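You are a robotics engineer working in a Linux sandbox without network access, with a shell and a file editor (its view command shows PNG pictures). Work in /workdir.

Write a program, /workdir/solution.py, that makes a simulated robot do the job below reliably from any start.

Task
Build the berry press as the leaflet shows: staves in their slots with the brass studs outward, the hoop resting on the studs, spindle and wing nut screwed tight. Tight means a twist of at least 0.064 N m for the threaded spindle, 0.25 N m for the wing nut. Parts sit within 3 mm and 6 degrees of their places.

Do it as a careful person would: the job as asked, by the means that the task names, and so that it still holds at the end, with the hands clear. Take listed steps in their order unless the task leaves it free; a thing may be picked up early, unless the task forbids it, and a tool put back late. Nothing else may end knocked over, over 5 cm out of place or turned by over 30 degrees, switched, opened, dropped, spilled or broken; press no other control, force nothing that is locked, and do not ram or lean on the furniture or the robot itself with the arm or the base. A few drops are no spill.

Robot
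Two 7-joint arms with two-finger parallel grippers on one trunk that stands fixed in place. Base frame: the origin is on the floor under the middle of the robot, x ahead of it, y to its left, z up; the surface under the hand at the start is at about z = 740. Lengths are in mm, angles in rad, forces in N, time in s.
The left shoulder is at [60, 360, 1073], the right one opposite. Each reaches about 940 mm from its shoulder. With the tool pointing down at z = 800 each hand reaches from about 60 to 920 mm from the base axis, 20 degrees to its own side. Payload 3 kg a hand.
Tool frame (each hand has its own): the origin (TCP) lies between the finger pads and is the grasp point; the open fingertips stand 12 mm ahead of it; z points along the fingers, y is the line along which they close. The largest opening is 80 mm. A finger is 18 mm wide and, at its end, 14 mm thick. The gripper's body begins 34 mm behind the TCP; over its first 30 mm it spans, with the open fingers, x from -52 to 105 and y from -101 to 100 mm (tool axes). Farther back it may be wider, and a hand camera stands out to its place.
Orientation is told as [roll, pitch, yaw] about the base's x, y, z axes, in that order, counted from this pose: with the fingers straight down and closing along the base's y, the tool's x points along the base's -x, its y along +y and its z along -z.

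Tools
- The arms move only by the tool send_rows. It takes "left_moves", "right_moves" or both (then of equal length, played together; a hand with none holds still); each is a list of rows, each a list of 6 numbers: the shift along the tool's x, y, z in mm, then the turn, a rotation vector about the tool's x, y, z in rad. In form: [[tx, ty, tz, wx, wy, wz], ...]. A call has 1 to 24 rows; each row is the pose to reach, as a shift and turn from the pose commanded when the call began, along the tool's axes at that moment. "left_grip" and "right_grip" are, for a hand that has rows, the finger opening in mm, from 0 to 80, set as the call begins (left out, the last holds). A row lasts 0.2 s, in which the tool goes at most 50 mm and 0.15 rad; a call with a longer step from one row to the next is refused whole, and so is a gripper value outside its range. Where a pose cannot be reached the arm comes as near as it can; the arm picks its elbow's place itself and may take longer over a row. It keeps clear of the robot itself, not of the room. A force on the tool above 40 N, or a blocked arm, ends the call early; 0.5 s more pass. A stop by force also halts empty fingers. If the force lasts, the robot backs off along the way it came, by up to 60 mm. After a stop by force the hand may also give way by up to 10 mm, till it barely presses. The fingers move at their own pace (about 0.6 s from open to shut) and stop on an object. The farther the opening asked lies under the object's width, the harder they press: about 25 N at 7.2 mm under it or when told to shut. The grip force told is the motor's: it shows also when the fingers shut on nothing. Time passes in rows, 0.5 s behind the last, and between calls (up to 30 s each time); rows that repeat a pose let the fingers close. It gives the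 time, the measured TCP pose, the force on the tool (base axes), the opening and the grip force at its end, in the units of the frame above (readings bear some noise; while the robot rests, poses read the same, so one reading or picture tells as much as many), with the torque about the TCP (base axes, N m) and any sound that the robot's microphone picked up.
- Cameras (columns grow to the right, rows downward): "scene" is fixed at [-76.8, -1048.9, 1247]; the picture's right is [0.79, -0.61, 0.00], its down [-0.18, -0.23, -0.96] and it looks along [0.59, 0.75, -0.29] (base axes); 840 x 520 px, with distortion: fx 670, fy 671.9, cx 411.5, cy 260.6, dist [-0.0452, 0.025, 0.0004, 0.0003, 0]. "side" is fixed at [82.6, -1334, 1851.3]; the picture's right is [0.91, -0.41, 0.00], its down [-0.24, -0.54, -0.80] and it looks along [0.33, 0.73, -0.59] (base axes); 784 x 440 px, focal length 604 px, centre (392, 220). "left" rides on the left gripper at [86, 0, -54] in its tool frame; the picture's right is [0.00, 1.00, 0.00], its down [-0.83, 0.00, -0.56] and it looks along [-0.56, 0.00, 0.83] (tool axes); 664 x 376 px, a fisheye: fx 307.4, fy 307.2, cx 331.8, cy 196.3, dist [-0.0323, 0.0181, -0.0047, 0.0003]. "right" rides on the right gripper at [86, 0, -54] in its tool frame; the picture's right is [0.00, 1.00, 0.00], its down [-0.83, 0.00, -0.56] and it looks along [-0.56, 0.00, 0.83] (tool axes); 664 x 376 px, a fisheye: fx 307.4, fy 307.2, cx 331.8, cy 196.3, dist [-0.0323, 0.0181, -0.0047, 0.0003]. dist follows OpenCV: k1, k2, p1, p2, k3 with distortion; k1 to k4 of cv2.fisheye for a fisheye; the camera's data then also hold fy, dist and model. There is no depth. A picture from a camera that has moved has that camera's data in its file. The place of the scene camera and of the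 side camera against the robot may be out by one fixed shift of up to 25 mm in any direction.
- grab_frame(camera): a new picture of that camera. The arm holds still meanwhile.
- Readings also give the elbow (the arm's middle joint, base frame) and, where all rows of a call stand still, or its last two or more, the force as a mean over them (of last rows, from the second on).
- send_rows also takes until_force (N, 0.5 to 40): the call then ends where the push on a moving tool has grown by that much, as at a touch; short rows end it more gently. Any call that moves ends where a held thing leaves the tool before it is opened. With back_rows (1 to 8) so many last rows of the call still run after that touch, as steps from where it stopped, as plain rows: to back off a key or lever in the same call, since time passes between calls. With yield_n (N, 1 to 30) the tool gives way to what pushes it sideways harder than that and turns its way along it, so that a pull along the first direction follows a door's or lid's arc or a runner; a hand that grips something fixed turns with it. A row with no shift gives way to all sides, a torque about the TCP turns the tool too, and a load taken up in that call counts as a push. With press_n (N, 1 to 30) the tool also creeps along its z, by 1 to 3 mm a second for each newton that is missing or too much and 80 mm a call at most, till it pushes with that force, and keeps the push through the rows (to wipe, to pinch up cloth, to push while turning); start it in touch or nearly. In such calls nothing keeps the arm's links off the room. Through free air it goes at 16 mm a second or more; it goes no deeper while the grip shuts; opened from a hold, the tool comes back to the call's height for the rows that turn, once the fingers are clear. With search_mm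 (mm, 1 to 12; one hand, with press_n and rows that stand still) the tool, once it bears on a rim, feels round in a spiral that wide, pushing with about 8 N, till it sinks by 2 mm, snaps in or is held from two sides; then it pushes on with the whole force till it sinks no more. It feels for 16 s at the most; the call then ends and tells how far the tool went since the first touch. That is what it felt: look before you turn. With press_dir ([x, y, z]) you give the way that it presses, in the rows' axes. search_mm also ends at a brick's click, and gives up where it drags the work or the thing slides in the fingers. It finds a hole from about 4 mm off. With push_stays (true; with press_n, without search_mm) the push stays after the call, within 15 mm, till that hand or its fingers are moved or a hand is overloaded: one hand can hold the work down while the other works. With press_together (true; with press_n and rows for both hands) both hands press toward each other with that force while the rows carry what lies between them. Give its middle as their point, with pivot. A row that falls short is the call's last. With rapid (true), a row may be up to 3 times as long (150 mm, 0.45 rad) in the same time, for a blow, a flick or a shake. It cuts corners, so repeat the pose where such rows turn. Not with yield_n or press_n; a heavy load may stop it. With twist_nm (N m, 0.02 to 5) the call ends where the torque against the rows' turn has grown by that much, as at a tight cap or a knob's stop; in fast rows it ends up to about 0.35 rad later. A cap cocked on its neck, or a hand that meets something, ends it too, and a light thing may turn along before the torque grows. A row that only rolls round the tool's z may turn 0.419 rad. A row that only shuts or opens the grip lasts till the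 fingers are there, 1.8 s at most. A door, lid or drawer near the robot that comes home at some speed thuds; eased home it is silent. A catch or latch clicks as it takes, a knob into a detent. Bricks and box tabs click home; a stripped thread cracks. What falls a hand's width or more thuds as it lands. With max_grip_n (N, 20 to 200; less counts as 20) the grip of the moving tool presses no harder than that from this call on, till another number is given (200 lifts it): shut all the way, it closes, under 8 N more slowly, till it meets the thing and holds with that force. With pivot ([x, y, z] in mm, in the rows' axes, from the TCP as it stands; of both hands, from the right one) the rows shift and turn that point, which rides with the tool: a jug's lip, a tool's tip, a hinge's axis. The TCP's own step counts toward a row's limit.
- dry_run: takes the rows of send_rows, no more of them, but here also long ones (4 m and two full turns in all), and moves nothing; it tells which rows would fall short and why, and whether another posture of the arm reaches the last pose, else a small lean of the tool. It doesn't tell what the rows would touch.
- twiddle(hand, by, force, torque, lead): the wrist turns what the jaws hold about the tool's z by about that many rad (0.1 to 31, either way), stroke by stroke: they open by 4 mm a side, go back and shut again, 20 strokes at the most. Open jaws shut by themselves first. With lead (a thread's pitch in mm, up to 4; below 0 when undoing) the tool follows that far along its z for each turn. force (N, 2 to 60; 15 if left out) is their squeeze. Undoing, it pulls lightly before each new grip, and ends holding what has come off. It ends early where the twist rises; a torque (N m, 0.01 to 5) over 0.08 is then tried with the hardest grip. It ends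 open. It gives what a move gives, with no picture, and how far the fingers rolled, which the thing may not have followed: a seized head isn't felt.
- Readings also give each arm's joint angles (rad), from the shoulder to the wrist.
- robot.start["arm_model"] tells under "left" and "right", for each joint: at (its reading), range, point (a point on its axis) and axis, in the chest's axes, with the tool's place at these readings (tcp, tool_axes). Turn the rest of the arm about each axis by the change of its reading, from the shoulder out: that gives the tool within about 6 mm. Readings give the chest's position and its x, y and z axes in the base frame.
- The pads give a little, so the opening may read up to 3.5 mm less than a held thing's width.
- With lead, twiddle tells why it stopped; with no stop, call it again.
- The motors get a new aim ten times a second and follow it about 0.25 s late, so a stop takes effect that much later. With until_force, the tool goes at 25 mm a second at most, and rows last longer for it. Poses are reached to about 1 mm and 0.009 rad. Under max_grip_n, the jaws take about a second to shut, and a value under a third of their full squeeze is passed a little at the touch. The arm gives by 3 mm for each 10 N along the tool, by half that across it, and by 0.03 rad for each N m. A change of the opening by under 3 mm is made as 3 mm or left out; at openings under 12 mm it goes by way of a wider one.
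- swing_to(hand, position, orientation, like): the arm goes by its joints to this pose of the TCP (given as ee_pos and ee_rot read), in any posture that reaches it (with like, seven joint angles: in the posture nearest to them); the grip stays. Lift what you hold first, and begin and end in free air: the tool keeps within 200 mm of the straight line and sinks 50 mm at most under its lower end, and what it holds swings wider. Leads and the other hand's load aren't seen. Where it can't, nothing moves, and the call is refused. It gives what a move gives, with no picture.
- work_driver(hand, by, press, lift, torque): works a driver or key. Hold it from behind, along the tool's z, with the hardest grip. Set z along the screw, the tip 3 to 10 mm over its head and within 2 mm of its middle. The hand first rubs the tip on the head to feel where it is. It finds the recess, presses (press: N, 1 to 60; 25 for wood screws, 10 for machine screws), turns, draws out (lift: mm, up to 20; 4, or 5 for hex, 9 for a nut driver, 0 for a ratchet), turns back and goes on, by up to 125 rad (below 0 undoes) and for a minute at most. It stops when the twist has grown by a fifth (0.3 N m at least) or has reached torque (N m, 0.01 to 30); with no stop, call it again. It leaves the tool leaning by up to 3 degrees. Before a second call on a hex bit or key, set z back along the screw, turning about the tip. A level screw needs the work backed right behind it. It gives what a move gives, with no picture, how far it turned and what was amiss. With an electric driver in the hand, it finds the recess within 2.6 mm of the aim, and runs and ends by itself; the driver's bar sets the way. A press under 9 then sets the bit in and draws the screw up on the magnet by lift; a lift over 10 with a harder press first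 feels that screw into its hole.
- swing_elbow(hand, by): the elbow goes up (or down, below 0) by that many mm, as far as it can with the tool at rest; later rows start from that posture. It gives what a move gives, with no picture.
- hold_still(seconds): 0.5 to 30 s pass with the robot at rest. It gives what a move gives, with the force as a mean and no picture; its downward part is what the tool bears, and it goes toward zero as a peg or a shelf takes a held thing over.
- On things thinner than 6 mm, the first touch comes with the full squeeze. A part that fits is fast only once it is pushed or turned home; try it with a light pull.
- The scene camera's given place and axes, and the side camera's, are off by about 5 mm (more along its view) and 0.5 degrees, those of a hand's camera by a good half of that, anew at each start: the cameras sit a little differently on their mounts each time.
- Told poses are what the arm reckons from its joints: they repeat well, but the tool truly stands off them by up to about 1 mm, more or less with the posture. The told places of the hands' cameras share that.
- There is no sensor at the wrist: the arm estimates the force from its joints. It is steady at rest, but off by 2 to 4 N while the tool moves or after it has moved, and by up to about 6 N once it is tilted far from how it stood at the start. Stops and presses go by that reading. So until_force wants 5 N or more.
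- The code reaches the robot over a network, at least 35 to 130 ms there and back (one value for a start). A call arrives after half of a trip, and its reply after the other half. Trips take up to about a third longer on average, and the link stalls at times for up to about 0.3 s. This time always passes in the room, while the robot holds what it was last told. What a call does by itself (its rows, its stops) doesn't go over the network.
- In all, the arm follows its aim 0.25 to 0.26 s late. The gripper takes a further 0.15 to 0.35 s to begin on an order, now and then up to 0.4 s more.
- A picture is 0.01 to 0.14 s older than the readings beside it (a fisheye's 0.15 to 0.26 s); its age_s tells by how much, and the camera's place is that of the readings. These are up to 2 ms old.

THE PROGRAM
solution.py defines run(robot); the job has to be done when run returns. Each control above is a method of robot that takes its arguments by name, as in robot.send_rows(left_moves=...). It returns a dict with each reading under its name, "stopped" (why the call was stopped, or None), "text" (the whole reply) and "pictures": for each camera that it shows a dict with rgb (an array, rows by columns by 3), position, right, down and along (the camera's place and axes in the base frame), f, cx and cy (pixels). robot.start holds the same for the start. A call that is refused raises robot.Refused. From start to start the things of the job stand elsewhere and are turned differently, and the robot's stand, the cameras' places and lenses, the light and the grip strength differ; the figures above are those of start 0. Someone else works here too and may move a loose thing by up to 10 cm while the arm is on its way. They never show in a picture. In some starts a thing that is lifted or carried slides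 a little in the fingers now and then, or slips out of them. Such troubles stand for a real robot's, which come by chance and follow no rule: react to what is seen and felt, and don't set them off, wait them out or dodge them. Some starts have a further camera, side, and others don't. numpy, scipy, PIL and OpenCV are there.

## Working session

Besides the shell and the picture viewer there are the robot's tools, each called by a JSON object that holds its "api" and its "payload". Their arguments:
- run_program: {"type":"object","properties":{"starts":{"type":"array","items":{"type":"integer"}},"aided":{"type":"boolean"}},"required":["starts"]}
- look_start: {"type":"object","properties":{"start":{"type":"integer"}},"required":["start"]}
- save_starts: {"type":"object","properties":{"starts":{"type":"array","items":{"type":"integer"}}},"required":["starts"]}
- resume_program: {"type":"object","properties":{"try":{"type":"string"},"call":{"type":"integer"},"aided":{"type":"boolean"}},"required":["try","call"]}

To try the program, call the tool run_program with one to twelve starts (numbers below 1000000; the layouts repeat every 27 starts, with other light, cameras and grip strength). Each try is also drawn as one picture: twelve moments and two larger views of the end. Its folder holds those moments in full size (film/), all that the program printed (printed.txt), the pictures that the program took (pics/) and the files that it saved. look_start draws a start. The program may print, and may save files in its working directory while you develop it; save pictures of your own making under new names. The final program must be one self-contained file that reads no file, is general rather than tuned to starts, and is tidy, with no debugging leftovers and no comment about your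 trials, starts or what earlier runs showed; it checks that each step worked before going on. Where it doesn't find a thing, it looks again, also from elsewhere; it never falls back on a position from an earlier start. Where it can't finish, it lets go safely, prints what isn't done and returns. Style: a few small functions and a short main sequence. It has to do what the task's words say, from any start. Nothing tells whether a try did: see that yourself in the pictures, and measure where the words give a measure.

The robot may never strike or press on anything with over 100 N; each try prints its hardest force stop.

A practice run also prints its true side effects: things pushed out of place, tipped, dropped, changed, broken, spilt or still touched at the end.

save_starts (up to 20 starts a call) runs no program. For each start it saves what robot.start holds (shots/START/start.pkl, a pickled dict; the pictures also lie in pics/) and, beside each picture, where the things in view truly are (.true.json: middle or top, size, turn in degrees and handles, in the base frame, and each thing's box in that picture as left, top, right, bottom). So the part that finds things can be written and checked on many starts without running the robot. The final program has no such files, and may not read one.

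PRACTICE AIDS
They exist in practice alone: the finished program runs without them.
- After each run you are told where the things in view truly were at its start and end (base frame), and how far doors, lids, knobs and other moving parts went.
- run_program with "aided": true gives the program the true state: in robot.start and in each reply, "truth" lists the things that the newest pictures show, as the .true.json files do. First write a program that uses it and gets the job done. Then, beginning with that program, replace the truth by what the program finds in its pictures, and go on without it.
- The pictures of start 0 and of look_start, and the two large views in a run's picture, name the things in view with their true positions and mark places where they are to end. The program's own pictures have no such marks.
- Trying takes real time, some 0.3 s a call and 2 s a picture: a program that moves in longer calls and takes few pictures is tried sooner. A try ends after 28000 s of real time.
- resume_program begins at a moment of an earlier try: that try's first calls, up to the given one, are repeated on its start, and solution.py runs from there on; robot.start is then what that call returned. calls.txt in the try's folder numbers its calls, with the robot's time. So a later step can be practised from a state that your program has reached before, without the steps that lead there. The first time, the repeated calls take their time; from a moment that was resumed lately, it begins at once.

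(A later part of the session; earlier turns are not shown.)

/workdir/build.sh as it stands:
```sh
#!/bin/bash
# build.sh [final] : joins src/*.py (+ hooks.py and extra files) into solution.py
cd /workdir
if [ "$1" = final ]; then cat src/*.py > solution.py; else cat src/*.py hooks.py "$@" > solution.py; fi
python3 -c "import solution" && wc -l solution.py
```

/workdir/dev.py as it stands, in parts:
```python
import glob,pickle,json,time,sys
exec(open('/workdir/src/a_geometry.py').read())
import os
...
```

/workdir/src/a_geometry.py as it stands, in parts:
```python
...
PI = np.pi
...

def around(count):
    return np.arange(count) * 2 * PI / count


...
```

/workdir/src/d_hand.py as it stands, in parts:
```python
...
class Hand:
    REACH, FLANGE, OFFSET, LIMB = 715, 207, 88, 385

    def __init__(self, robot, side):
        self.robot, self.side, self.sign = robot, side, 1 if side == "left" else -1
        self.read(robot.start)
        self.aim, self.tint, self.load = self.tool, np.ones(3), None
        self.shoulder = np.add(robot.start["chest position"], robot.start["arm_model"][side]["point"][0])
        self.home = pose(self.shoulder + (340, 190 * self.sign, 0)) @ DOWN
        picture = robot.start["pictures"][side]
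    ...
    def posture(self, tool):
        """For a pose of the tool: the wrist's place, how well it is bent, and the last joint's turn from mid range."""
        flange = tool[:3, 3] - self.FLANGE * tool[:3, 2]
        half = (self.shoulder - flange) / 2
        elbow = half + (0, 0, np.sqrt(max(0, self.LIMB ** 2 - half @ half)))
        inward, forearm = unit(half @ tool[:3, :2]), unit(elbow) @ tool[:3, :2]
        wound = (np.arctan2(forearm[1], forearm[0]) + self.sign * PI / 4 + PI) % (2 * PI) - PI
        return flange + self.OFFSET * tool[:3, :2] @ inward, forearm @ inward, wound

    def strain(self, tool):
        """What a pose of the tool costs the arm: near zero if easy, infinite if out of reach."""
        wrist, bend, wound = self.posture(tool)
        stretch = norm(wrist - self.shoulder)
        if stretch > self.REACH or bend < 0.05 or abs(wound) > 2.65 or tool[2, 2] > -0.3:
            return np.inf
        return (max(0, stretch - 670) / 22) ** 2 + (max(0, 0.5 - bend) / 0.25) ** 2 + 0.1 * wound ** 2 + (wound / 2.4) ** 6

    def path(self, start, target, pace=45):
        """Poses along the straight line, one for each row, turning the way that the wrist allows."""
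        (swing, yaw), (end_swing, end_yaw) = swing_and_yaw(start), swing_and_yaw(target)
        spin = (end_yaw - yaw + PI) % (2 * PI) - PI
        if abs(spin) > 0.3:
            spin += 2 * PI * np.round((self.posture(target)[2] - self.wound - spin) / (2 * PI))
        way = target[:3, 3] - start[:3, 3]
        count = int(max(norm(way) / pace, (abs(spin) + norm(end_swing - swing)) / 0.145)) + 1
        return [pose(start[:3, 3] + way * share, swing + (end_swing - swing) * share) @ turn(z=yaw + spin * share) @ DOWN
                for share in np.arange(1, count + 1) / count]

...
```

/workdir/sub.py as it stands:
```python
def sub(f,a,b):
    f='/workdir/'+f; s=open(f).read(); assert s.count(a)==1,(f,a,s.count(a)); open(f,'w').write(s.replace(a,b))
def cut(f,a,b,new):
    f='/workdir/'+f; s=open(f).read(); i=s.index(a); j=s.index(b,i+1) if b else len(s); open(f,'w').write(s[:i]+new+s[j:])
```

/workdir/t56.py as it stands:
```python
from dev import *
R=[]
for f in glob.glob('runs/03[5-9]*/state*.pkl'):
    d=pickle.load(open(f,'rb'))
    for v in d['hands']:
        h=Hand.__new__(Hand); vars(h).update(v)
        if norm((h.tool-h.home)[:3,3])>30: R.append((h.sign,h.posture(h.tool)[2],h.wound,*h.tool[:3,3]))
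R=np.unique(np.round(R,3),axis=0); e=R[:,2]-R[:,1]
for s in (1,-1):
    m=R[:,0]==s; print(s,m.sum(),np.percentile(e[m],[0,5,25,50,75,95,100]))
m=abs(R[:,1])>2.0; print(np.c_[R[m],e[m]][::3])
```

```bash
cd /workdir && cat >> t56.py <<'E'
s=R[:,0]; w=R[:,1]*s; es=e*s
print(np.round(np.c_[w,es,R[:,3],R[:,4]*s,R[:,5]][np.argsort(w)][::7],2))
for name,A in (('const',np.c_[w*0+1]),('trig',np.c_[w*0+1,np.sin(w),np.cos(w)]),('lin',np.c_[w*0+1,w]),('all',np.c_[w*0+1,w,np.sin(w),np.cos(w),R[:,3]/100-6.5,R[:,4]*s/100])):
    c=np.linalg.lstsq(A,es,rcond=None)[0]; print(name,c,np.std(es-A@c))
E
python3 t56.py | tail -48; grep -h -A12 -E "plan stave .*>2\.9" runs/03[3-9]*/log.txt | cut -c1-130 | grep -E "plan|steer|!|INSPECT|lowered" | head -20
```

```text
 [   1.      -2.564   -2.262  672.7    128.6    980.2      0.302]
 [   1.      -2.203   -1.931  670.7     41.9    980.9      0.272]
 [   1.       2.185    2.248  589.3     14.9    980.6      0.063]
 [   1.       2.289    2.31   603.1      3.1    979.3      0.021]]
[[  -2.79    0.28  651.4    16.1   979.9 ]
 [  -2.2     0.27  670.7    41.9   980.9 ]
 [  -1.63    0.13  683.6    58.3   979.5 ]
 [  -1.54    0.21  685.6    57.3   979.9 ]
 [  -1.42   -0.21  629.6    26.    981.  ]
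 [  -1.04    0.19  654.7    69.8   980.1 ]
 [  -0.99    0.19  636.9   -38.4   979.8 ]
 [  -0.94    0.15  664.8    81.9   979.3 ]
 [  -0.86    0.2   644.7    68.9   929.2 ]
 [  -0.84    0.2   662.9    55.1   930.2 ]
 [  -0.81    0.25  648.7    12.8   980.5 ]
 [  -0.77    0.22  678.7   -14.4   929.4 ]
 [  -0.71    0.16  628.2   155.9   979.5 ]
 [  -0.62    0.15  643.5   -23.7   979.5 ]
 [  -0.53    0.1   656.7     1.5   979.6 ]
 [  -0.41   -0.03  626.1    80.7   979.2 ]
 [  -0.34    0.07  645.6  -143.9   980.  ]
 [  -0.3     0.08  635.1    90.5   979.4 ]
 [  -0.25    0.05  639.9    16.7   979.  ]
 [  -0.21    0.14  621.1   -58.1   979.1 ]
 [  -0.18    0.11  627.6  -155.5   980.3 ]
 [  -0.16    0.12  656.5   -53.2   979.1 ]
 [  -0.14    0.08  620.2   -57.8   979.  ]
 [  -0.08    0.13  629.    -18.7   980.1 ]
 [  -0.04    0.13  624.8   -52.    979.7 ]
 [   0.01    0.11  640.5    22.6   980.  ]
 [   0.06    0.2   621.9    30.1   979.2 ]
 [   0.06    0.22  646.6   103.3   979.4 ]
 [   0.17    0.14  637.1   -38.6   979.4 ]
 [   0.19    0.08  628.6    23.4   979.8 ]
 [   0.23    0.11  629.5    24.5   979.9 ]
 [   0.25    0.1   594.9    73.8   979.6 ]
 [   0.31    0.17  603.3    18.3   979.1 ]
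 [   0.42    0.16  669.9    -0.6   979.1 ]
 [   0.79    0.16  758.4   117.7   994.  ]
 [   0.99    0.14  581.2    -4.8   979.6 ]
 [   1.14    0.14  595.9   -87.8   979.8 ]
 [   1.6     0.14  606.8   -12.4   979.9 ]
 [   1.84   -0.02  626.9    23.5   979.1 ]
 [   2.28    0.1   590.8    17.3   980.4 ]]
const [0.148] 0.09119104061395543
trig [ 0.143 -0.052 -0.006] 0.08592982324844729
lin [ 0.14  -0.039] 0.08340112262679088
all [ 0.151 -0.054  0.048  0.006  0.058 -0.017] 0.08135624175737485
[251 495s] plan stave left cost 7.0 at [620. 302. 749.] lean 0.27>0.27 wound 1.0>2.9
[280 522s] plan stave left cost 6.8 at [680. 354. 749.] lean 0.27>0.27 wound 0.8>2.9
[309 549s] plan stave left cost 6.9 at [619. 406. 749.] lean 0.27>0.27 wound 0.7>2.9
[318 560s]   ! send l  [614.8, 406.3, 940.7] [-0.7, 1.3, -0.5] 80.1 {'heard': 'thud'} 
[338 576s] plan stave left cost 4.9 at [620. 354. 749.] lean 0.27>0.27 wound 0.8>2.9
[367 603s] plan hoop left cost 0.5 at [800. 408. 750.] lean 0.00>0.00 wound -0.9>-0.7
[377 618s]   ! send l  [736.9, 368.1, 958.4] [-0.8, -0.1, 0.4] 80.1 {'heard': 'thud'} 
[397 636s] plan pressure plate left cost 0.5 at [616.  15. 749.] lean 0.00>0.00 wound -1.0>-0.2
[406 651s]   ! send l  [614.3, 11.9, 881.2] [-0.4, -1.1, 1.0] 79.6 {'heard': 'thud'} 
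```

```bash
cd /workdir && python3 - <<'E'
from sub import sub,cut
sub('src/d_hand.py','''        wound = (np.arctan2(forearm[1], forearm[0]) + self.sign * PI / 4 + PI) % (2 * PI) - PI
''','''        wound = 0.96 * wrapped(np.arctan2(forearm[1], forearm[0]) + self.sign * self.SKEW)
''')
sub('src/d_hand.py','''REACH, FLANGE, OFFSET, LIMB = 715, 207, 88, 385''','''REACH, FLANGE, OFFSET, LIMB, SKEW = 715, 207, 88, 385, 0.93''')
sub('src/d_hand.py','abs(wound) > 2.65','abs(wound) > 2.7')
sub('src/d_hand.py','''        spin = (end_yaw - yaw + PI) % (2 * PI) - PI
        if abs(spin) > 0.3:
            spin += 2 * PI * np.round((self.posture(target)[2] - self.wound - spin) / (2 * PI))
        way = target[:3, 3] - start[:3, 3]
''','''        way, spin = target[:3, 3] - start[:3, 3], wrapped(end_yaw - yaw)
        if abs(spin) > 0.3 or norm(way[:2]) > 80:
            spin += 2 * PI * np.round((self.posture(target)[2] - self.wound - spin) / (2 * PI))
''')
sub('src/a_geometry.py','''def around(count):''','''def wrapped(angle):
    return (angle + PI) % (2 * PI) - PI


def around(count):''')
E
(timeout 570 python3 t14.py 1 3 4 6 10 12 2>&1 | cut -c1-200 > /tmp/a.txt & timeout 570 python3 t14.py 13 17 18 19 20 22 2>&1 | cut -c1-200 >/tmp/b.txt; wait); cat /tmp/a.txt /tmp/b.txt
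```

```text
1 [-115.    0.] pan l0/0.0 0.0 spin r1/0.0 stra r1/0.8 spri r0/0.0 l3 l2 l2 r3 l5 l6 l7 l8 VIA l5>r9 l7 hoop l0/0.0 pres r0/0.0 spac r1/0.2 wash r0/0.0 12s
3 [-115.   36.] pan l5/0.0 0.1 spin r1/0.2 stra r1/0.8 spri r0/0.0 r3 r5 l5 l2 l2 l9 l9 l8 l7 l8 hoop l1/0.0 pres r0/0.0 spac r1/0.2 wash r0/0.0 7s
4 [-115.    0.] pan l1/0.0 0.1 spin r1/0.2 stra r3/0.8 spri r0/0.0 l3 r5 l7 l2 l2 l10 l10 l6 l7 l6 hoop l2/0.0 pres r0/0.0 spac r2/0.2 wash r0/0.0 8s
6 [-115.   36.] pan r5/0.0 0.2 spin r1/0.2 stra r1/0.8 spri r5/0.5 r3 r4 l4 l2 l2 l10 l9 l8 l7 l8 hoop l1/0.0 pres r0/0.0 spac r1/0.2 wash r0/0.0 6s
10 [-115.   36.] pan r1/0.0 0.0 spin r1/0.2 stra r1/0.8 spri r0/0.0 r3 r4 r6 l2 l2 l10 l14 l7 l7 l6 hoop l4/0.0 pres r0/0.0 spac r1/0.2 wash r0/0.0 5s
12 [-115.    0.] pan l1/0.0 0.1 spin r1/0.2 stra r1/0.8 spri r0/0.0 r3 VIA l3>r2 l3 l2 l2 l10 l9 l6 l7 l7 hoop l0/0.0 pres r0/0.0 spac r0/0.2 wash r0/0.0 10s
13 [-115.    0.] pan l1/0.0 0.0 spin r1/0.2 stra r1/0.8 spri r0/0.0 l3 r3 l3 l2 l2 l9 l10 l8 l7 l6 hoop l0/0.0 pres r0/0.0 spac r0/0.2 wash r0/0.0 7s
17 [-115.   36.] pan r1/0.0 0.0 spin r1/0.2 stra r1/0.8 spri r3/0.5 r3 r3 r4 l2 l2 l10 l14 l7 l7 l6 hoop l2/0.0 pres r0/0.0 spac r1/0.2 wash r0/0.0 7s
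18 [-115.   12.] pan l0/0.0 0.0 spin r1/0.2 stra r0/0.8 spri r3/0.5 l3 r3 l3 l2 l2 l10 l10 l8 l6 l8 hoop l0/0.0 pres r0/0.0 spac r1/0.2 wash r0/0.0 7s
19 [-103.   12.] pan l1/0.0 0.1 spin r1/0.2 stra r11/0.8 spri r0/0.0 r3 r5 l4 l2 l2 l10 l10 l6 l7 l8 hoop l0/0.0 pres r0/0.2 spac r1/0.2 wash r0/0.0 7s
20 [-115.   24.] pan l1/0.0 0.1 spin r1/0.2 stra r1/0.8 spri r3/0.5 l3 VIA l4>r2 l3 l2 l2 l9 l10 l6 l7 l8 hoop l1/0.0 pres l0/0.0 spac r2/0.2 wash r1/0.0 13s
22 [-115.   36.] pan r1/0.0 0.1 spin r1/0.2 stra r1/0.8 spri r0/0.0 r3 r3 r4 l2 l2 l10 l13 l7 l7 l6 hoop l2/0.0 pres r0/0.0 spac r1/0.2 wash r0/0.0 7s
```

```bash
cd /workdir && ./build.sh force.py
```

```text
1496 solution.py
```

{"api": "run_program", "payload": {"starts": [217,218,221,222,224,226,228,229,231,233,236,240], "aided": true}}

```text
start 217: the program ran to its end; ended at 1671 s after 740 calls; force stops 0; side effects: none; picture: runs/040_start217/film.png
truly, at the start (base frame, mm): berry press pan middle [822.0, 50.0, 767.0], turned 77.0 degrees; oak stave middle [607.0, 420.0, 800.0], turned -91.0 degrees; oak stave middle [607.0, 368.0, 800.0], turned -91.0 degrees; oak stave middle [606.0, 316.0, 800.0], turned -91.0 degrees; oak stave middle [605.0, 264.0, 800.0], turned -91.0 degrees; oak stave middle [605.0, 212.0, 800.0], turned -91.0 degrees; oak stave middle [667.0, 419.0, 800.0], turned -91.0 degrees; oak stave middle [667.0, 367.0, 800.0], turned -91.0 degrees; oak stave middle [666.0, 315.0, 800.0], turned -91.0 degrees; oak stave middle [665.0, 263.0, 800.0], turned -91.0 degrees; oak stave middle [665.0, 211.0, 800.0], turned -91.0 degrees; steel hoop middle [792.0, 314.0, 758.0], turned -91.0 degrees; strainer disc middle [822.0, -131.0, 761.0], turned -91.0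 degrees; return spring middle [622.0, -240.0, 778.0], turned -104.0 degrees; pressure plate middle [702.0, -132.0, 765.0], turned -91.0 degrees; dark spacer middle [821.0, -234.0, 758.0], turned -91.0 degrees
truly, at the end (base frame, mm): berry press pan middle [630.0, 50.0, 767.0], turned 78.0 degrees; oak stave middle [567.0, 81.0, 824.0], turned -120.0 degrees; oak stave middle [656.0, 90.0, 824.0], turned 131.0 degrees; oak stave middle [593.0, 103.0, 824.0], turned -156.0 degrees; oak stave middle [593.0, 491.0, 752.0], turned 71.0 degrees; oak stave middle [574.0, 17.0, 824.0], turned -48.0 degrees; oak stave middle [670.0, 59.0, 824.0], turned 96.0 degrees; oak stave middle [626.0, 107.0, 824.0], turned 168.0 degrees; oak stave middle [637.0, 3.0, 824.0], turned 24.0 degrees; oak stave middle [665.0, 263.0, 800.0], turned -91.0 degrees; oak stave middle [568.0, 49.0, 824.0], turned 96.0 degrees; steel hoop middle [792.0, 314.0, 758.0], turned -91.0 degrees; strainer disc middle [822.0, -131.0, 761.0], turned -91.0 degrees; return spring middle [622.0, -240.0, 778.0], turned -104.0 degrees; pressure plate middle [702.0, -132.0, 765.0], turned -91.0 degrees; dark spacer middle [821.0, -234.0, 758.0], turned -91.0 degrees
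Not finished: the stave is nowhere to be seen. Still to fit: 3 x stave, 1 x hoop

start 218: the program ran to its end; ended at 1001 s after 579 calls; force stops 0; side effects: none; picture: runs/040_start218/film.png
truly, at the start (base frame, mm): berry press pan middle [844.0, 11.0, 767.0], turned 91.0 degrees; oak stave middle [613.0, 365.0, 800.0], turned -89.0 degrees; oak stave middle [614.0, 313.0, 800.0], turned -89.0 degrees; oak stave middle [615.0, 261.0, 800.0], turned -89.0 degrees; oak stave middle [616.0, 209.0, 800.0], turned -89.0 degrees; oak stave middle [618.0, 157.0, 800.0], turned -89.0 degrees; oak stave middle [673.0, 366.0, 800.0], turned -89.0 degrees; oak stave middle [674.0, 314.0, 800.0], turned -89.0 degrees; oak stave middle [675.0, 262.0, 800.0], turned -89.0 degrees; oak stave middle [676.0, 210.0, 800.0], turned -89.0 degrees; oak stave middle [678.0, 158.0, 800.0], turned -89.0 degrees; steel hoop middle [801.0, 265.0, 758.0], turned -89.0 degrees; strainer disc middle [834.0, -149.0, 761.0], turned 4.0 degrees; return spring middle [737.0, -446.0, 751.0], turned 180.0 degrees; pressure plate middle [727.0, -184.0, 765.0], turned -89.0 degrees; dark spacer middle [798.0, -426.0, 753.0], turned 124.0 degrees
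truly, at the end (base frame, mm): berry press pan middle [648.0, 28.0, 767.0], turned 93.0 degrees; oak stave middle [666.0, -16.0, 824.0], turned 38.0 degrees; oak stave middle [683.0, 47.0, 824.0], turned 111.0 degrees; oak stave middle [629.0, 82.0, 824.0], turned -177.0 degrees; oak stave middle [635.0, -28.0, 824.0], turned 3.0 degrees; oak stave middle [581.0, 8.0, 824.0], turned -69.0 degrees; oak stave middle [685.0, 13.0, 824.0], turned 75.0 degrees; oak stave middle [662.0, 73.0, 824.0], turned 147.0 degrees; oak stave middle [598.0, 70.0, 824.0], turned -141.0 degrees; oak stave middle [579.0, 41.0, 824.0], turned -105.0 degrees; oak stave middle [602.0, -19.0, 824.0], turned -33.0 degrees; steel hoop middle [631.0, 29.0, 860.0], turned -87.0 degrees; strainer disc middle [834.0, -149.0, 761.0], turned 4.0 degrees; return spring middle [737.0, -446.0, 751.0], turned 180.0 degrees; pressure plate middle [727.0, -184.0, 765.0], turned -89.0 degrees; dark spacer middle [798.0, -426.0, 753.0], turned 124.0 degrees

start 221: the program ran to its end; ended at 810 s after 497 calls; force stops 0; side effects: none; picture: runs/040_start221/film.png
truly, at the start (base frame, mm): berry press pan middle [812.0, -104.0, 767.0], turned -99.0 degrees; oak stave middle [607.0, 262.0, 800.0], turned -89.0 degrees; oak stave middle [608.0, 210.0, 800.0], turned -89.0 degrees; oak stave middle [609.0, 158.0, 800.0], turned -89.0 degrees; oak stave middle [611.0, 106.0, 800.0], turned -89.0 degrees; oak stave middle [612.0, 54.0, 800.0], turned -89.0 degrees; oak stave middle [667.0, 264.0, 800.0], turned -89.0 degrees; oak stave middle [668.0, 212.0, 800.0], turned -89.0 degrees; oak stave middle [669.0, 160.0, 800.0], turned -89.0 degrees; oak stave middle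 [670.0, 108.0, 800.0], turned -89.0 degrees; oak stave middle [672.0, 56.0, 800.0], turned -89.0 degrees; steel hoop middle [795.0, 163.0, 758.0], turned -89.0 degrees; strainer disc middle [841.0, -281.0, 761.0], turned -89.0 degrees; return spring middle [640.0, -260.0, 778.0], turned -42.0 degrees; pressure plate middle [721.0, -286.0, 765.0], turned -89.0 degrees; dark spacer middle [843.0, -384.0, 758.0], turned -89.0 degrees
truly, at the end (base frame, mm): berry press pan middle [612.0, -71.0, 767.0], turned -100.0 degrees; oak stave middle [607.0, 262.0, 800.0], turned -89.0 degrees; oak stave middle [608.0, 210.0, 800.0], turned -89.0 degrees; oak stave middle [609.0, 158.0, 800.0], turned -89.0 degrees; oak stave middle [611.0, 106.0, 800.0], turned -89.0 degrees; oak stave middle [612.0, 54.0, 800.0], turned -89.0 degrees; oak stave middle [667.0, 264.0, 800.0], turned -89.0 degrees; oak stave middle [668.0, 212.0, 800.0], turned -89.0 degrees; oak stave middle [669.0, 160.0, 800.0], turned -89.0 degrees; oak stave middle [670.0, 108.0, 800.0], turned -89.0 degrees; oak stave middle [672.0, 56.0, 800.0], turned -89.0 degrees; steel hoop middle [795.0, 163.0, 758.0], turned -89.0 degrees; strainer disc middle [627.0, -74.0, 785.0], turned -104.0 degrees; return spring middle [627.0, -74.0, 824.0], turned -77.0 degrees; pressure plate middle [628.0, -74.0, 867.0], turned -34.0 degrees; dark spacer middle [627.0, -74.0, 906.0], turned -57.0 degrees

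start 222: the program ran to its end; ended at 1032 s after 578 calls; force stops 1, the hardest at 40 N; side effects: none; picture: runs/040_start222/film.png
truly, at the start (base frame, mm): berry press pan middle [841.0, 0.0, 767.0], turned -88.0 degrees; oak stave middle [639.0, 364.0, 800.0], turned -92.0 degrees; oak stave middle [637.0, 312.0, 800.0], turned -92.0 degrees; oak stave middle [636.0, 260.0, 800.0], turned -92.0 degrees; oak stave middle [634.0, 208.0, 800.0], turned -92.0 degrees; oak stave middle [633.0, 156.0, 800.0], turned -92.0 degrees; oak stave middle [699.0, 362.0, 800.0], turned -92.0 degrees; oak stave middle [697.0, 310.0, 800.0], turned -92.0 degrees; oak stave middle [696.0, 258.0, 800.0], turned -92.0 degrees; oak stave middle [694.0, 206.0, 800.0], turned -92.0 degrees; oak stave middle [693.0, 154.0, 800.0], turned -92.0 degrees; steel hoop middle [822.0, 254.0, 758.0], turned -92.0 degrees; strainer disc middle [844.0, -191.0, 761.0], turned -92.0 degrees; return spring middle [559.0, -368.0, 751.0], turned 86.0 degrees; pressure plate middle [724.0, -190.0, 765.0], turned -92.0 degrees; dark spacer middle [841.0, -294.0, 758.0], turned -92.0 degrees
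truly, at the end (base frame, mm): berry press pan middle [626.0, 24.0, 767.0], turned -92.0 degrees; oak stave middle [695.0, 38.0, 824.0], turned 106.0 degrees; oak stave middle [644.0, 79.0, 824.0], turned 177.0 degrees; oak stave middle [611.0, 69.0, 824.0], turned -146.0 degrees; oak stave middle [693.0, 5.0, 824.0], turned 70.0 degrees; oak stave middle [639.0, -32.0, 824.0], turned -2.0 degrees; oak stave middle [589.0, 8.0, 824.0], turned -74.0 degrees; oak stave middle [608.0, -19.0, 824.0], turned -38.0 degrees; oak stave middle [672.0, -22.0, 824.0], turned 33.0 degrees; oak stave middle [676.0, 67.0, 824.0], turned 142.0 degrees; oak stave middle [775.0, 106.0, 750.0], turned 53.0 degrees; steel hoop middle [822.0, 254.0, 758.0], turned -92.0 degrees; strainer disc middle [844.0, -191.0, 761.0], turned -92.0 degrees; return spring middle [559.0, -368.0, 751.0], turned 86.0 degrees; pressure plate middle [724.0, -190.0, 765.0], turned -92.0 degrees; dark spacer middle [841.0, -294.0, 758.0], turned -92.0 degrees
Not finished: no hand can get at the stave. Still to fit: 1 x stave, 1 x hoop

start 224: the program ran to its end; ended at 837 s after 520 calls; force stops 0; side effects: none; picture: runs/040_start224/film.png
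truly, at the start (base frame, mm): berry press pan middle [809.0, -155.0, 767.0], turned -88.0 degrees; oak stave middle [654.0, 227.0, 800.0], turned -93.0 degrees; oak stave middle [651.0, 175.0, 800.0], turned -93.0 degrees; oak stave middle [648.0, 123.0, 800.0], turned -93.0 degrees; oak stave middle [645.0, 71.0, 800.0], turned -93.0 degrees; oak stave middle [643.0, 19.0, 800.0], turned -93.0 degrees; oak stave middle [714.0, 224.0, 800.0], turned -93.0 degrees; oak stave middle [711.0, 172.0, 800.0], turned -93.0 degrees; oak stave middle [708.0, 120.0, 800.0], turned -93.0 degrees; oak stave middle [705.0, 68.0, 800.0], turned -93.0 degrees; oak stave middle [703.0, 16.0, 800.0], turned -93.0 degrees; steel hoop middle [834.0, 113.0, 758.0], turned -93.0 degrees; strainer disc middle [897.0, -312.0, 761.0], turned 2.0 degrees; return spring middle [633.0, -403.0, 778.0], turned -46.0 degrees; pressure plate middle [725.0, -329.0, 765.0], turned -93.0 degrees; dark spacer middle [839.0, -436.0, 758.0], turned -93.0 degrees
truly, at the end (base frame, mm): berry press pan middle [630.0, -109.0, 767.0], turned -95.0 degrees; oak stave middle [654.0, 227.0, 800.0], turned -93.0 degrees; oak stave middle [651.0, 175.0, 800.0], turned -93.0 degrees; oak stave middle [648.0, 123.0, 800.0], turned -93.0 degrees; oak stave middle [645.0, 71.0, 800.0], turned -93.0 degrees; oak stave middle [643.0, 19.0, 800.0], turned -93.0 degrees; oak stave middle [714.0, 224.0, 800.0], turned -93.0 degrees; oak stave middle [711.0, 172.0, 800.0], turned -93.0 degrees; oak stave middle [708.0, 120.0, 800.0], turned -93.0 degrees; oak stave middle [705.0, 68.0, 800.0], turned -93.0 degrees; oak stave middle [703.0, 16.0, 800.0], turned -93.0 degrees; steel hoop middle [834.0, 113.0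, 758.0], turned -93.0 degrees; strainer disc middle [645.0, -110.0, 785.0], turned -27.0 degrees; return spring middle [646.0, -111.0, 824.0], turned 35.0 degrees; pressure plate middle [646.0, -111.0, 867.0], turned -28.0 degrees; dark spacer middle [645.0, -111.0, 890.0], turned -43.0 degrees

start 226: the program ran to its end; ended at 1264 s after 670 calls; force stops 0; side effects: none; picture: runs/040_start226/film.png
truly, at the start (base frame, mm): berry press pan middle [818.0, -47.0, 767.0], turned -89.0 degrees; oak stave middle [664.0, 340.0, 800.0], turned -93.0 degrees; oak stave middle [661.0, 288.0, 800.0], turned -93.0 degrees; oak stave middle [658.0, 236.0, 800.0], turned -93.0 degrees; oak stave middle [655.0, 184.0, 800.0], turned -93.0 degrees; oak stave middle [653.0, 132.0, 800.0], turned -93.0 degrees; oak stave middle [724.0, 337.0, 800.0], turned -93.0 degrees; oak stave middle [721.0, 285.0, 800.0], turned -93.0 degrees; oak stave middle [718.0, 233.0, 800.0], turned -93.0 degrees; oak stave middle [715.0, 181.0, 800.0], turned -93.0 degrees; oak stave middle [712.0, 129.0, 800.0], turned -93.0 degrees; steel hoop middle [844.0, 226.0, 758.0], turned -93.0 degrees; strainer disc middle [855.0, -220.0, 761.0], turned -93.0 degrees; return spring middle [635.0, -324.0, 778.0], turned -108.0 degrees; pressure plate middle [735.0, -216.0, 765.0], turned -93.0 degrees; dark spacer middle [849.0, -323.0, 758.0], turned -93.0 degrees
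truly, at the end (base frame, mm): berry press pan middle [641.0, 0.0, 767.0], turned -95.0 degrees; oak stave middle [693.0, 40.0, 824.0], turned 139.0 degrees; oak stave middle [621.0, -43.0, 824.0], turned -41.0 degrees; oak stave middle [606.0, 20.0, 824.0], turned -113.0 degrees; oak stave middle [707.0, -23.0, 824.0], turned 67.0 degrees; oak stave middle [651.0, -57.0, 824.0], turned -5.0 degrees; oak stave middle [603.0, -14.0, 824.0], turned -77.0 degrees; oak stave middle [629.0, 45.0, 824.0], turned -149.0 degrees; oak stave middle [710.0, 10.0, 824.0], turned 103.0 degrees; oak stave middle [662.0, 53.0, 824.0], turned 175.0 degrees; oak stave middle [685.0, -49.0, 824.0], turned 29.0 degrees; steel hoop middle [657.0, -1.0, 860.0], turned -95.0 degrees; strainer disc middle [855.0, -220.0, 761.0], turned -93.0 degrees; return spring middle [635.0, -324.0, 778.0], turned -108.0 degrees; pressure plate middle [735.0, -216.0, 765.0], turned -93.0 degrees; dark spacer middle [849.0, -323.0, 758.0], turned -93.0 degrees

start 228: the program ran to its end; ended at 787 s after 474 calls; force stops 0; side effects: none; picture: runs/040_start228/film.png
truly, at the start (base frame, mm): berry press pan middle [795.0, 39.0, 767.0], turned -85.0 degrees; oak stave middle [614.0, 419.0, 800.0], turned -90.0 degrees; oak stave middle [614.0, 367.0, 800.0], turned -90.0 degrees; oak stave middle [614.0, 315.0, 800.0], turned -90.0 degrees; oak stave middle [614.0, 263.0, 800.0], turned -90.0 degrees; oak stave middle [614.0, 211.0, 800.0], turned -90.0 degrees; oak stave middle [674.0, 419.0, 800.0], turned -90.0 degrees; oak stave middle [674.0, 367.0, 800.0], turned -90.0 degrees; oak stave middle [674.0, 315.0, 800.0], turned -90.0 degrees; oak stave middle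 [674.0, 263.0, 800.0], turned -90.0 degrees; oak stave middle [674.0, 211.0, 800.0], turned -90.0 degrees; steel hoop middle [800.0, 315.0, 758.0], turned -90.0 degrees; strainer disc middle [835.0, -130.0, 761.0], turned -90.0 degrees; return spring middle [750.0, -315.0, 778.0], turned -90.0 degrees; pressure plate middle [715.0, -132.0, 765.0], turned -90.0 degrees; dark spacer middle [798.0, -376.0, 753.0], turned 103.0 degrees
truly, at the end (base frame, mm): berry press pan middle [611.0, 50.0, 767.0], turned -85.0 degrees; oak stave middle [614.0, 419.0, 800.0], turned -90.0 degrees; oak stave middle [614.0, 367.0, 800.0], turned -90.0 degrees; oak stave middle [614.0, 315.0, 800.0], turned -90.0 degrees; oak stave middle [614.0, 263.0, 800.0], turned -90.0 degrees; oak stave middle [614.0, 211.0, 800.0], turned -90.0 degrees; oak stave middle [674.0, 419.0, 800.0], turned -90.0 degrees; oak stave middle [674.0, 367.0, 800.0], turned -90.0 degrees; oak stave middle [674.0, 315.0, 800.0], turned -90.0 degrees; oak stave middle [674.0, 263.0, 800.0], turned -90.0 degrees; oak stave middle [674.0, 211.0, 800.0], turned -90.0 degrees; steel hoop middle [800.0, 315.0, 758.0], turned -90.0 degrees; strainer disc middle [627.0, 51.0, 785.0], turned -83.0 degrees; return spring middle [626.0, 51.0, 824.0], turned -88.0 degrees; pressure plate middle [627.0, 51.0, 867.0], turned -86.0 degrees; dark spacer middle [626.0, 51.0, 906.0], turned 128.0 degrees

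start 229: the program ran to its end; ended at 824 s after 475 calls; force stops 0; side effects: none; picture: runs/040_start229/film.png
truly, at the start (base frame, mm): berry press pan middle [826.0, 32.0, 767.0], turned -92.0 degrees; oak stave middle [614.0, 419.0, 800.0], turned -90.0 degrees; oak stave middle [614.0, 367.0, 800.0], turned -90.0 degrees; oak stave middle [614.0, 315.0, 800.0], turned -90.0 degrees; oak stave middle [614.0, 263.0, 800.0], turned -90.0 degrees; oak stave middle [614.0, 211.0, 800.0], turned -90.0 degrees; oak stave middle [674.0, 419.0, 800.0], turned -90.0 degrees; oak stave middle [674.0, 367.0, 800.0], turned -90.0 degrees; oak stave middle [674.0, 315.0, 800.0], turned -90.0 degrees; oak stave middle [674.0, 263.0, 800.0], turned -90.0 degrees; oak stave middle [674.0, 211.0, 800.0], turned -90.0 degrees; steel hoop middle [800.0, 315.0, 758.0], turned -90.0 degrees; strainer disc middle [835.0, -130.0, 761.0], turned -90.0 degrees; return spring middle [606.0, -245.0, 778.0], turned 105.0 degrees; pressure plate middle [715.0, -132.0, 765.0], turned -90.0 degrees; dark spacer middle [790.0, -375.0, 753.0], turned -125.0 degrees
truly, at the end (base frame, mm): berry press pan middle [611.0, 51.0, 767.0], turned -92.0 degrees; oak stave middle [614.0, 419.0, 800.0], turned -90.0 degrees; oak stave middle [614.0, 367.0, 800.0], turned -90.0 degrees; oak stave middle [614.0, 315.0, 800.0], turned -90.0 degrees; oak stave middle [614.0, 263.0, 800.0], turned -90.0 degrees; oak stave middle [614.0, 211.0, 800.0], turned -90.0 degrees; oak stave middle [674.0, 419.0, 800.0], turned -90.0 degrees; oak stave middle [674.0, 367.0, 800.0], turned -90.0 degrees; oak stave middle [674.0, 315.0, 800.0], turned -90.0 degrees; oak stave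 middle [674.0, 263.0, 800.0], turned -90.0 degrees; oak stave middle [674.0, 211.0, 800.0], turned -90.0 degrees; steel hoop middle [800.0, 315.0, 758.0], turned -90.0 degrees; strainer disc middle [627.0, 51.0, 785.0], turned -100.0 degrees; return spring middle [627.0, 51.0, 824.0], turned -179.0 degrees; pressure plate middle [627.0, 52.0, 867.0], turned -24.0 degrees; dark spacer middle [628.0, 51.0, 890.0], turned -93.0 degrees

start 231: the program ran to its end; ended at 579 s after 325 calls; force stops 0; side effects: none; picture: runs/040_start231/film.png
truly, at the start (base frame, mm): berry press pan middle [817.0, -39.0, 767.0], turned -93.0 degrees; oak stave middle [614.0, 319.0, 800.0], turned -90.0 degrees; oak stave middle [614.0, 267.0, 800.0], turned -90.0 degrees; oak stave middle [614.0, 215.0, 800.0], turned -90.0 degrees; oak stave middle [614.0, 163.0, 800.0], turned -90.0 degrees; oak stave middle [614.0, 111.0, 800.0], turned -90.0 degrees; oak stave middle [674.0, 319.0, 800.0], turned -90.0 degrees; oak stave middle [674.0, 267.0, 800.0], turned -90.0 degrees; oak stave middle [674.0, 215.0, 800.0], turned -90.0 degrees; oak stave middle [674.0, 163.0, 800.0], turned -90.0 degrees; oak stave middle [674.0, 111.0, 800.0], turned -90.0 degrees; steel hoop middle [800.0, 215.0, 758.0], turned -90.0 degrees; strainer disc middle [898.0, -204.0, 759.0], turned 156.0 degrees; return spring middle [591.0, -365.0, 778.0], turned 37.0 degrees; pressure plate middle [715.0, -232.0, 765.0], turned -90.0 degrees; dark spacer middle [823.0, -474.0, 753.0], turned -99.0 degrees
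truly, at the end (base frame, mm): berry press pan middle [605.0, -20.0, 767.0], turned -94.0 degrees; oak stave middle [614.0, 319.0, 800.0], turned -90.0 degrees; oak stave middle [614.0, 267.0, 800.0], turned -90.0 degrees; oak stave middle [614.0, 215.0, 800.0], turned -90.0 degrees; oak stave middle [614.0, 163.0, 800.0], turned -90.0 degrees; oak stave middle [614.0, 111.0, 800.0], turned -90.0 degrees; oak stave middle [674.0, 319.0, 800.0], turned -90.0 degrees; oak stave middle [674.0, 267.0, 800.0], turned -90.0 degrees; oak stave middle [674.0, 215.0, 800.0], turned -90.0 degrees; oak stave middle [674.0, 163.0, 800.0], turned -90.0 degrees; oak stave middle [674.0, 111.0, 800.0], turned -90.0 degrees; steel hoop middle [800.0, 215.0, 758.0], turned -90.0 degrees; strainer disc middle [958.0, -185.0, 751.0], turned 154.0 degrees; return spring middle [591.0, -365.0, 778.0], turned 37.0 degrees; pressure plate middle [715.0, -232.0, 765.0], turned -90.0 degrees; dark spacer middle [823.0, -474.0, 753.0], turned -99.0 degrees
Not finished: no hand can get at the strainer disc. Still to fit: 1 x strainer disc, 1 x spring, 1 x pressure plate, 2 x spacer, 1 x washer, 1 x wing nut

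start 233: the program ran to its end; ended at 1018 s after 577 calls; force stops 0; side effects: none; picture: runs/040_start233/film.png
truly, at the start (base frame, mm): berry press pan middle [825.0, -47.0, 767.0], turned -91.0 degrees; oak stave middle [646.0, 333.0, 800.0], turned -92.0 degrees; oak stave middle [645.0, 281.0, 800.0], turned -92.0 degrees; oak stave middle [643.0, 229.0, 800.0], turned -92.0 degrees; oak stave middle [641.0, 178.0, 800.0], turned -92.0 degrees; oak stave middle [640.0, 126.0, 800.0], turned -92.0 degrees; oak stave middle [706.0, 332.0, 800.0], turned -92.0 degrees; oak stave middle [705.0, 280.0, 800.0], turned -92.0 degrees; oak stave middle [703.0, 228.0, 800.0], turned -92.0 degrees; oak stave middle [701.0, 176.0, 800.0], turned -92.0 degrees; oak stave middle [700.0, 124.0, 800.0], turned -92.0 degrees; steel hoop middle [829.0, 224.0, 758.0], turned -92.0 degrees; strainer disc middle [850.0, -222.0, 761.0], turned -92.0 degrees; return spring middle [567.0, -254.0, 751.0], turned 91.0 degrees; pressure plate middle [730.0, -220.0, 765.0], turned -92.0 degrees; dark spacer middle [847.0, -325.0, 758.0], turned -92.0 degrees
truly, at the end (base frame, mm): berry press pan middle [629.0, -6.0, 767.0], turned -97.0 degrees; oak stave middle [671.0, -56.0, 824.0], turned 29.0 degrees; oak stave middle [698.0, 2.0, 824.0], turned 101.0 degrees; oak stave middle [651.0, 46.0, 824.0], turned 173.0 degrees; oak stave middle [594.0, 15.0, 824.0], turned -115.0 degrees; oak stave middle [637.0, -63.0, 824.0], turned -7.0 degrees; oak stave middle [590.0, -18.0, 824.0], turned -79.0 degrees; oak stave middle [618.0, 40.0, 824.0], turned -151.0 degrees; oak stave middle [606.0, -48.0, 824.0], turned -43.0 degrees; oak stave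 middle [682.0, 32.0, 824.0], turned 137.0 degrees; oak stave middle [694.0, -32.0, 824.0], turned 65.0 degrees; steel hoop middle [645.0, -7.0, 860.0], turned -96.0 degrees; strainer disc middle [850.0, -222.0, 761.0], turned -92.0 degrees; return spring middle [567.0, -254.0, 751.0], turned 91.0 degrees; pressure plate middle [730.0, -220.0, 765.0], turned -92.0 degrees; dark spacer middle [847.0, -325.0, 758.0], turned -92.0 degrees

start 236: the program ran to its end; ended at 1339 s after 711 calls; force stops 0; side effects: none; picture: runs/040_start236/film.png
truly, at the start (base frame, mm): berry press pan middle [805.0, 148.0, 767.0], turned -87.0 degrees; oak stave middle [613.0, 511.0, 800.0], turned -90.0 degrees; oak stave middle [613.0, 459.0, 800.0], turned -90.0 degrees; oak stave middle [614.0, 407.0, 800.0], turned -90.0 degrees; oak stave middle [614.0, 355.0, 800.0], turned -90.0 degrees; oak stave middle [614.0, 303.0, 800.0], turned -90.0 degrees; oak stave middle [673.0, 511.0, 800.0], turned -90.0 degrees; oak stave middle [673.0, 459.0, 800.0], turned -90.0 degrees; oak stave middle [674.0, 407.0, 800.0], turned -90.0 degrees; oak stave middle [674.0, 355.0, 800.0], turned -90.0 degrees; oak stave middle [674.0, 303.0, 800.0], turned -90.0 degrees; steel hoop middle [800.0, 408.0, 758.0], turned -90.0 degrees; strainer disc middle [838.0, -36.0, 761.0], turned -90.0 degrees; return spring middle [770.0, -296.0, 751.0], turned -178.0 degrees; pressure plate middle [615.0, 15.0, 765.0], turned 104.0 degrees; dark spacer middle [839.0, -139.0, 758.0], turned -90.0 degrees
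truly, at the end (base frame, mm): berry press pan middle [613.0, 165.0, 767.0], turned -85.0 degrees; oak stave middle [657.0, 213.0, 824.0], turned 149.0 degrees; oak stave middle [593.0, 208.0, 824.0], turned -139.0 degrees; oak stave middle [600.0, 119.0, 824.0], turned -31.0 degrees; oak stave middle [664.0, 125.0, 824.0], turned 41.0 degrees; oak stave middle [633.0, 112.0, 824.0], turned 5.0 degrees; oak stave middle [578.0, 145.0, 824.0], turned -67.0 degrees; oak stave middle [682.0, 154.0, 824.0], turned 77.0 degrees; oak stave middle [761.0, 301.0, 756.0], turned 52.0 degrees; oak stave middle [743.0, 352.0, 759.0], turned -116.0 degrees; oak stave middle [679.0, 188.0, 824.0], turned 113.0 degrees; steel hoop middle [800.0, 408.0, 758.0], turned -90.0 degrees; strainer disc middle [838.0, -36.0, 761.0], turned -90.0 degrees; return spring middle [770.0, -296.0, 751.0], turned -178.0 degrees; pressure plate middle [615.0, 15.0, 765.0], turned 104.0 degrees; dark spacer middle [839.0, -139.0, 758.0], turned -90.0 degrees
Not finished: no hand can get at the stave. Still to fit: 2 x stave, 1 x hoop

start 240: the program ran to its end; ended at 1030 s after 556 calls; force stops 0; side effects: none; picture: runs/040_start240/film.png
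truly, at the start (base frame, mm): berry press pan middle [806.0, -159.0, 767.0], turned -90.0 degrees; oak stave middle [656.0, 221.0, 800.0], turned -93.0 degrees; oak stave middle [653.0, 169.0, 800.0], turned -93.0 degrees; oak stave middle [650.0, 117.0, 800.0], turned -93.0 degrees; oak stave middle [647.0, 65.0, 800.0], turned -93.0 degrees; oak stave middle [644.0, 13.0, 800.0], turned -93.0 degrees; oak stave middle [715.0, 218.0, 800.0], turned -93.0 degrees; oak stave middle [713.0, 166.0, 800.0], turned -93.0 degrees; oak stave middle [710.0, 114.0, 800.0], turned -93.0 degrees; oak stave middle [707.0, 62.0, 800.0], turned -93.0 degrees; oak stave middle [704.0, 10.0, 800.0], turned -93.0 degrees; steel hoop middle [836.0, 107.0, 758.0], turned -93.0 degrees; strainer disc middle [847.0, -339.0, 761.0], turned -93.0 degrees; return spring middle [701.0, -541.0, 778.0], turned 175.0 degrees; pressure plate middle [620.0, -266.0, 764.0], turned -131.0 degrees; dark spacer middle [841.0, -442.0, 758.0], turned -93.0 degrees
truly, at the end (base frame, mm): berry press pan middle [632.0, -116.0, 767.0], turned -96.0 degrees; oak stave middle [656.0, 221.0, 800.0], turned -93.0 degrees; oak stave middle [653.0, 169.0, 800.0], turned -93.0 degrees; oak stave middle [650.0, 117.0, 800.0], turned -93.0 degrees; oak stave middle [647.0, 65.0, 800.0], turned -93.0 degrees; oak stave middle [644.0, 13.0, 800.0], turned -93.0 degrees; oak stave middle [715.0, 218.0, 800.0], turned -93.0 degrees; oak stave middle [713.0, 166.0, 800.0], turned -93.0 degrees; oak stave middle [710.0, 114.0, 800.0], turned -93.0 degrees; oak stave middle [707.0, 62.0, 800.0], turned -93.0 degrees; oak stave middle [704.0, 10.0, 800.0], turned -93.0 degrees; steel hoop middle [836.0, 107.0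, 758.0], turned -93.0 degrees; strainer disc middle [847.0, -339.0, 761.0], turned -93.0 degrees; return spring middle [701.0, -541.0, 778.0], turned 175.0 degrees; pressure plate middle [620.0, -266.0, 764.0], turned -131.0 degrees; dark spacer middle [841.0, -442.0, 758.0], turned -93.0 degrees
Not finished: the spindle is nowhere to be seen. Still to fit: 1 x spindle, 1 x strainer disc, 1 x spring, 1 x pressure plate, 2 x spacer, 1 x washer, 1 x wing nut
```

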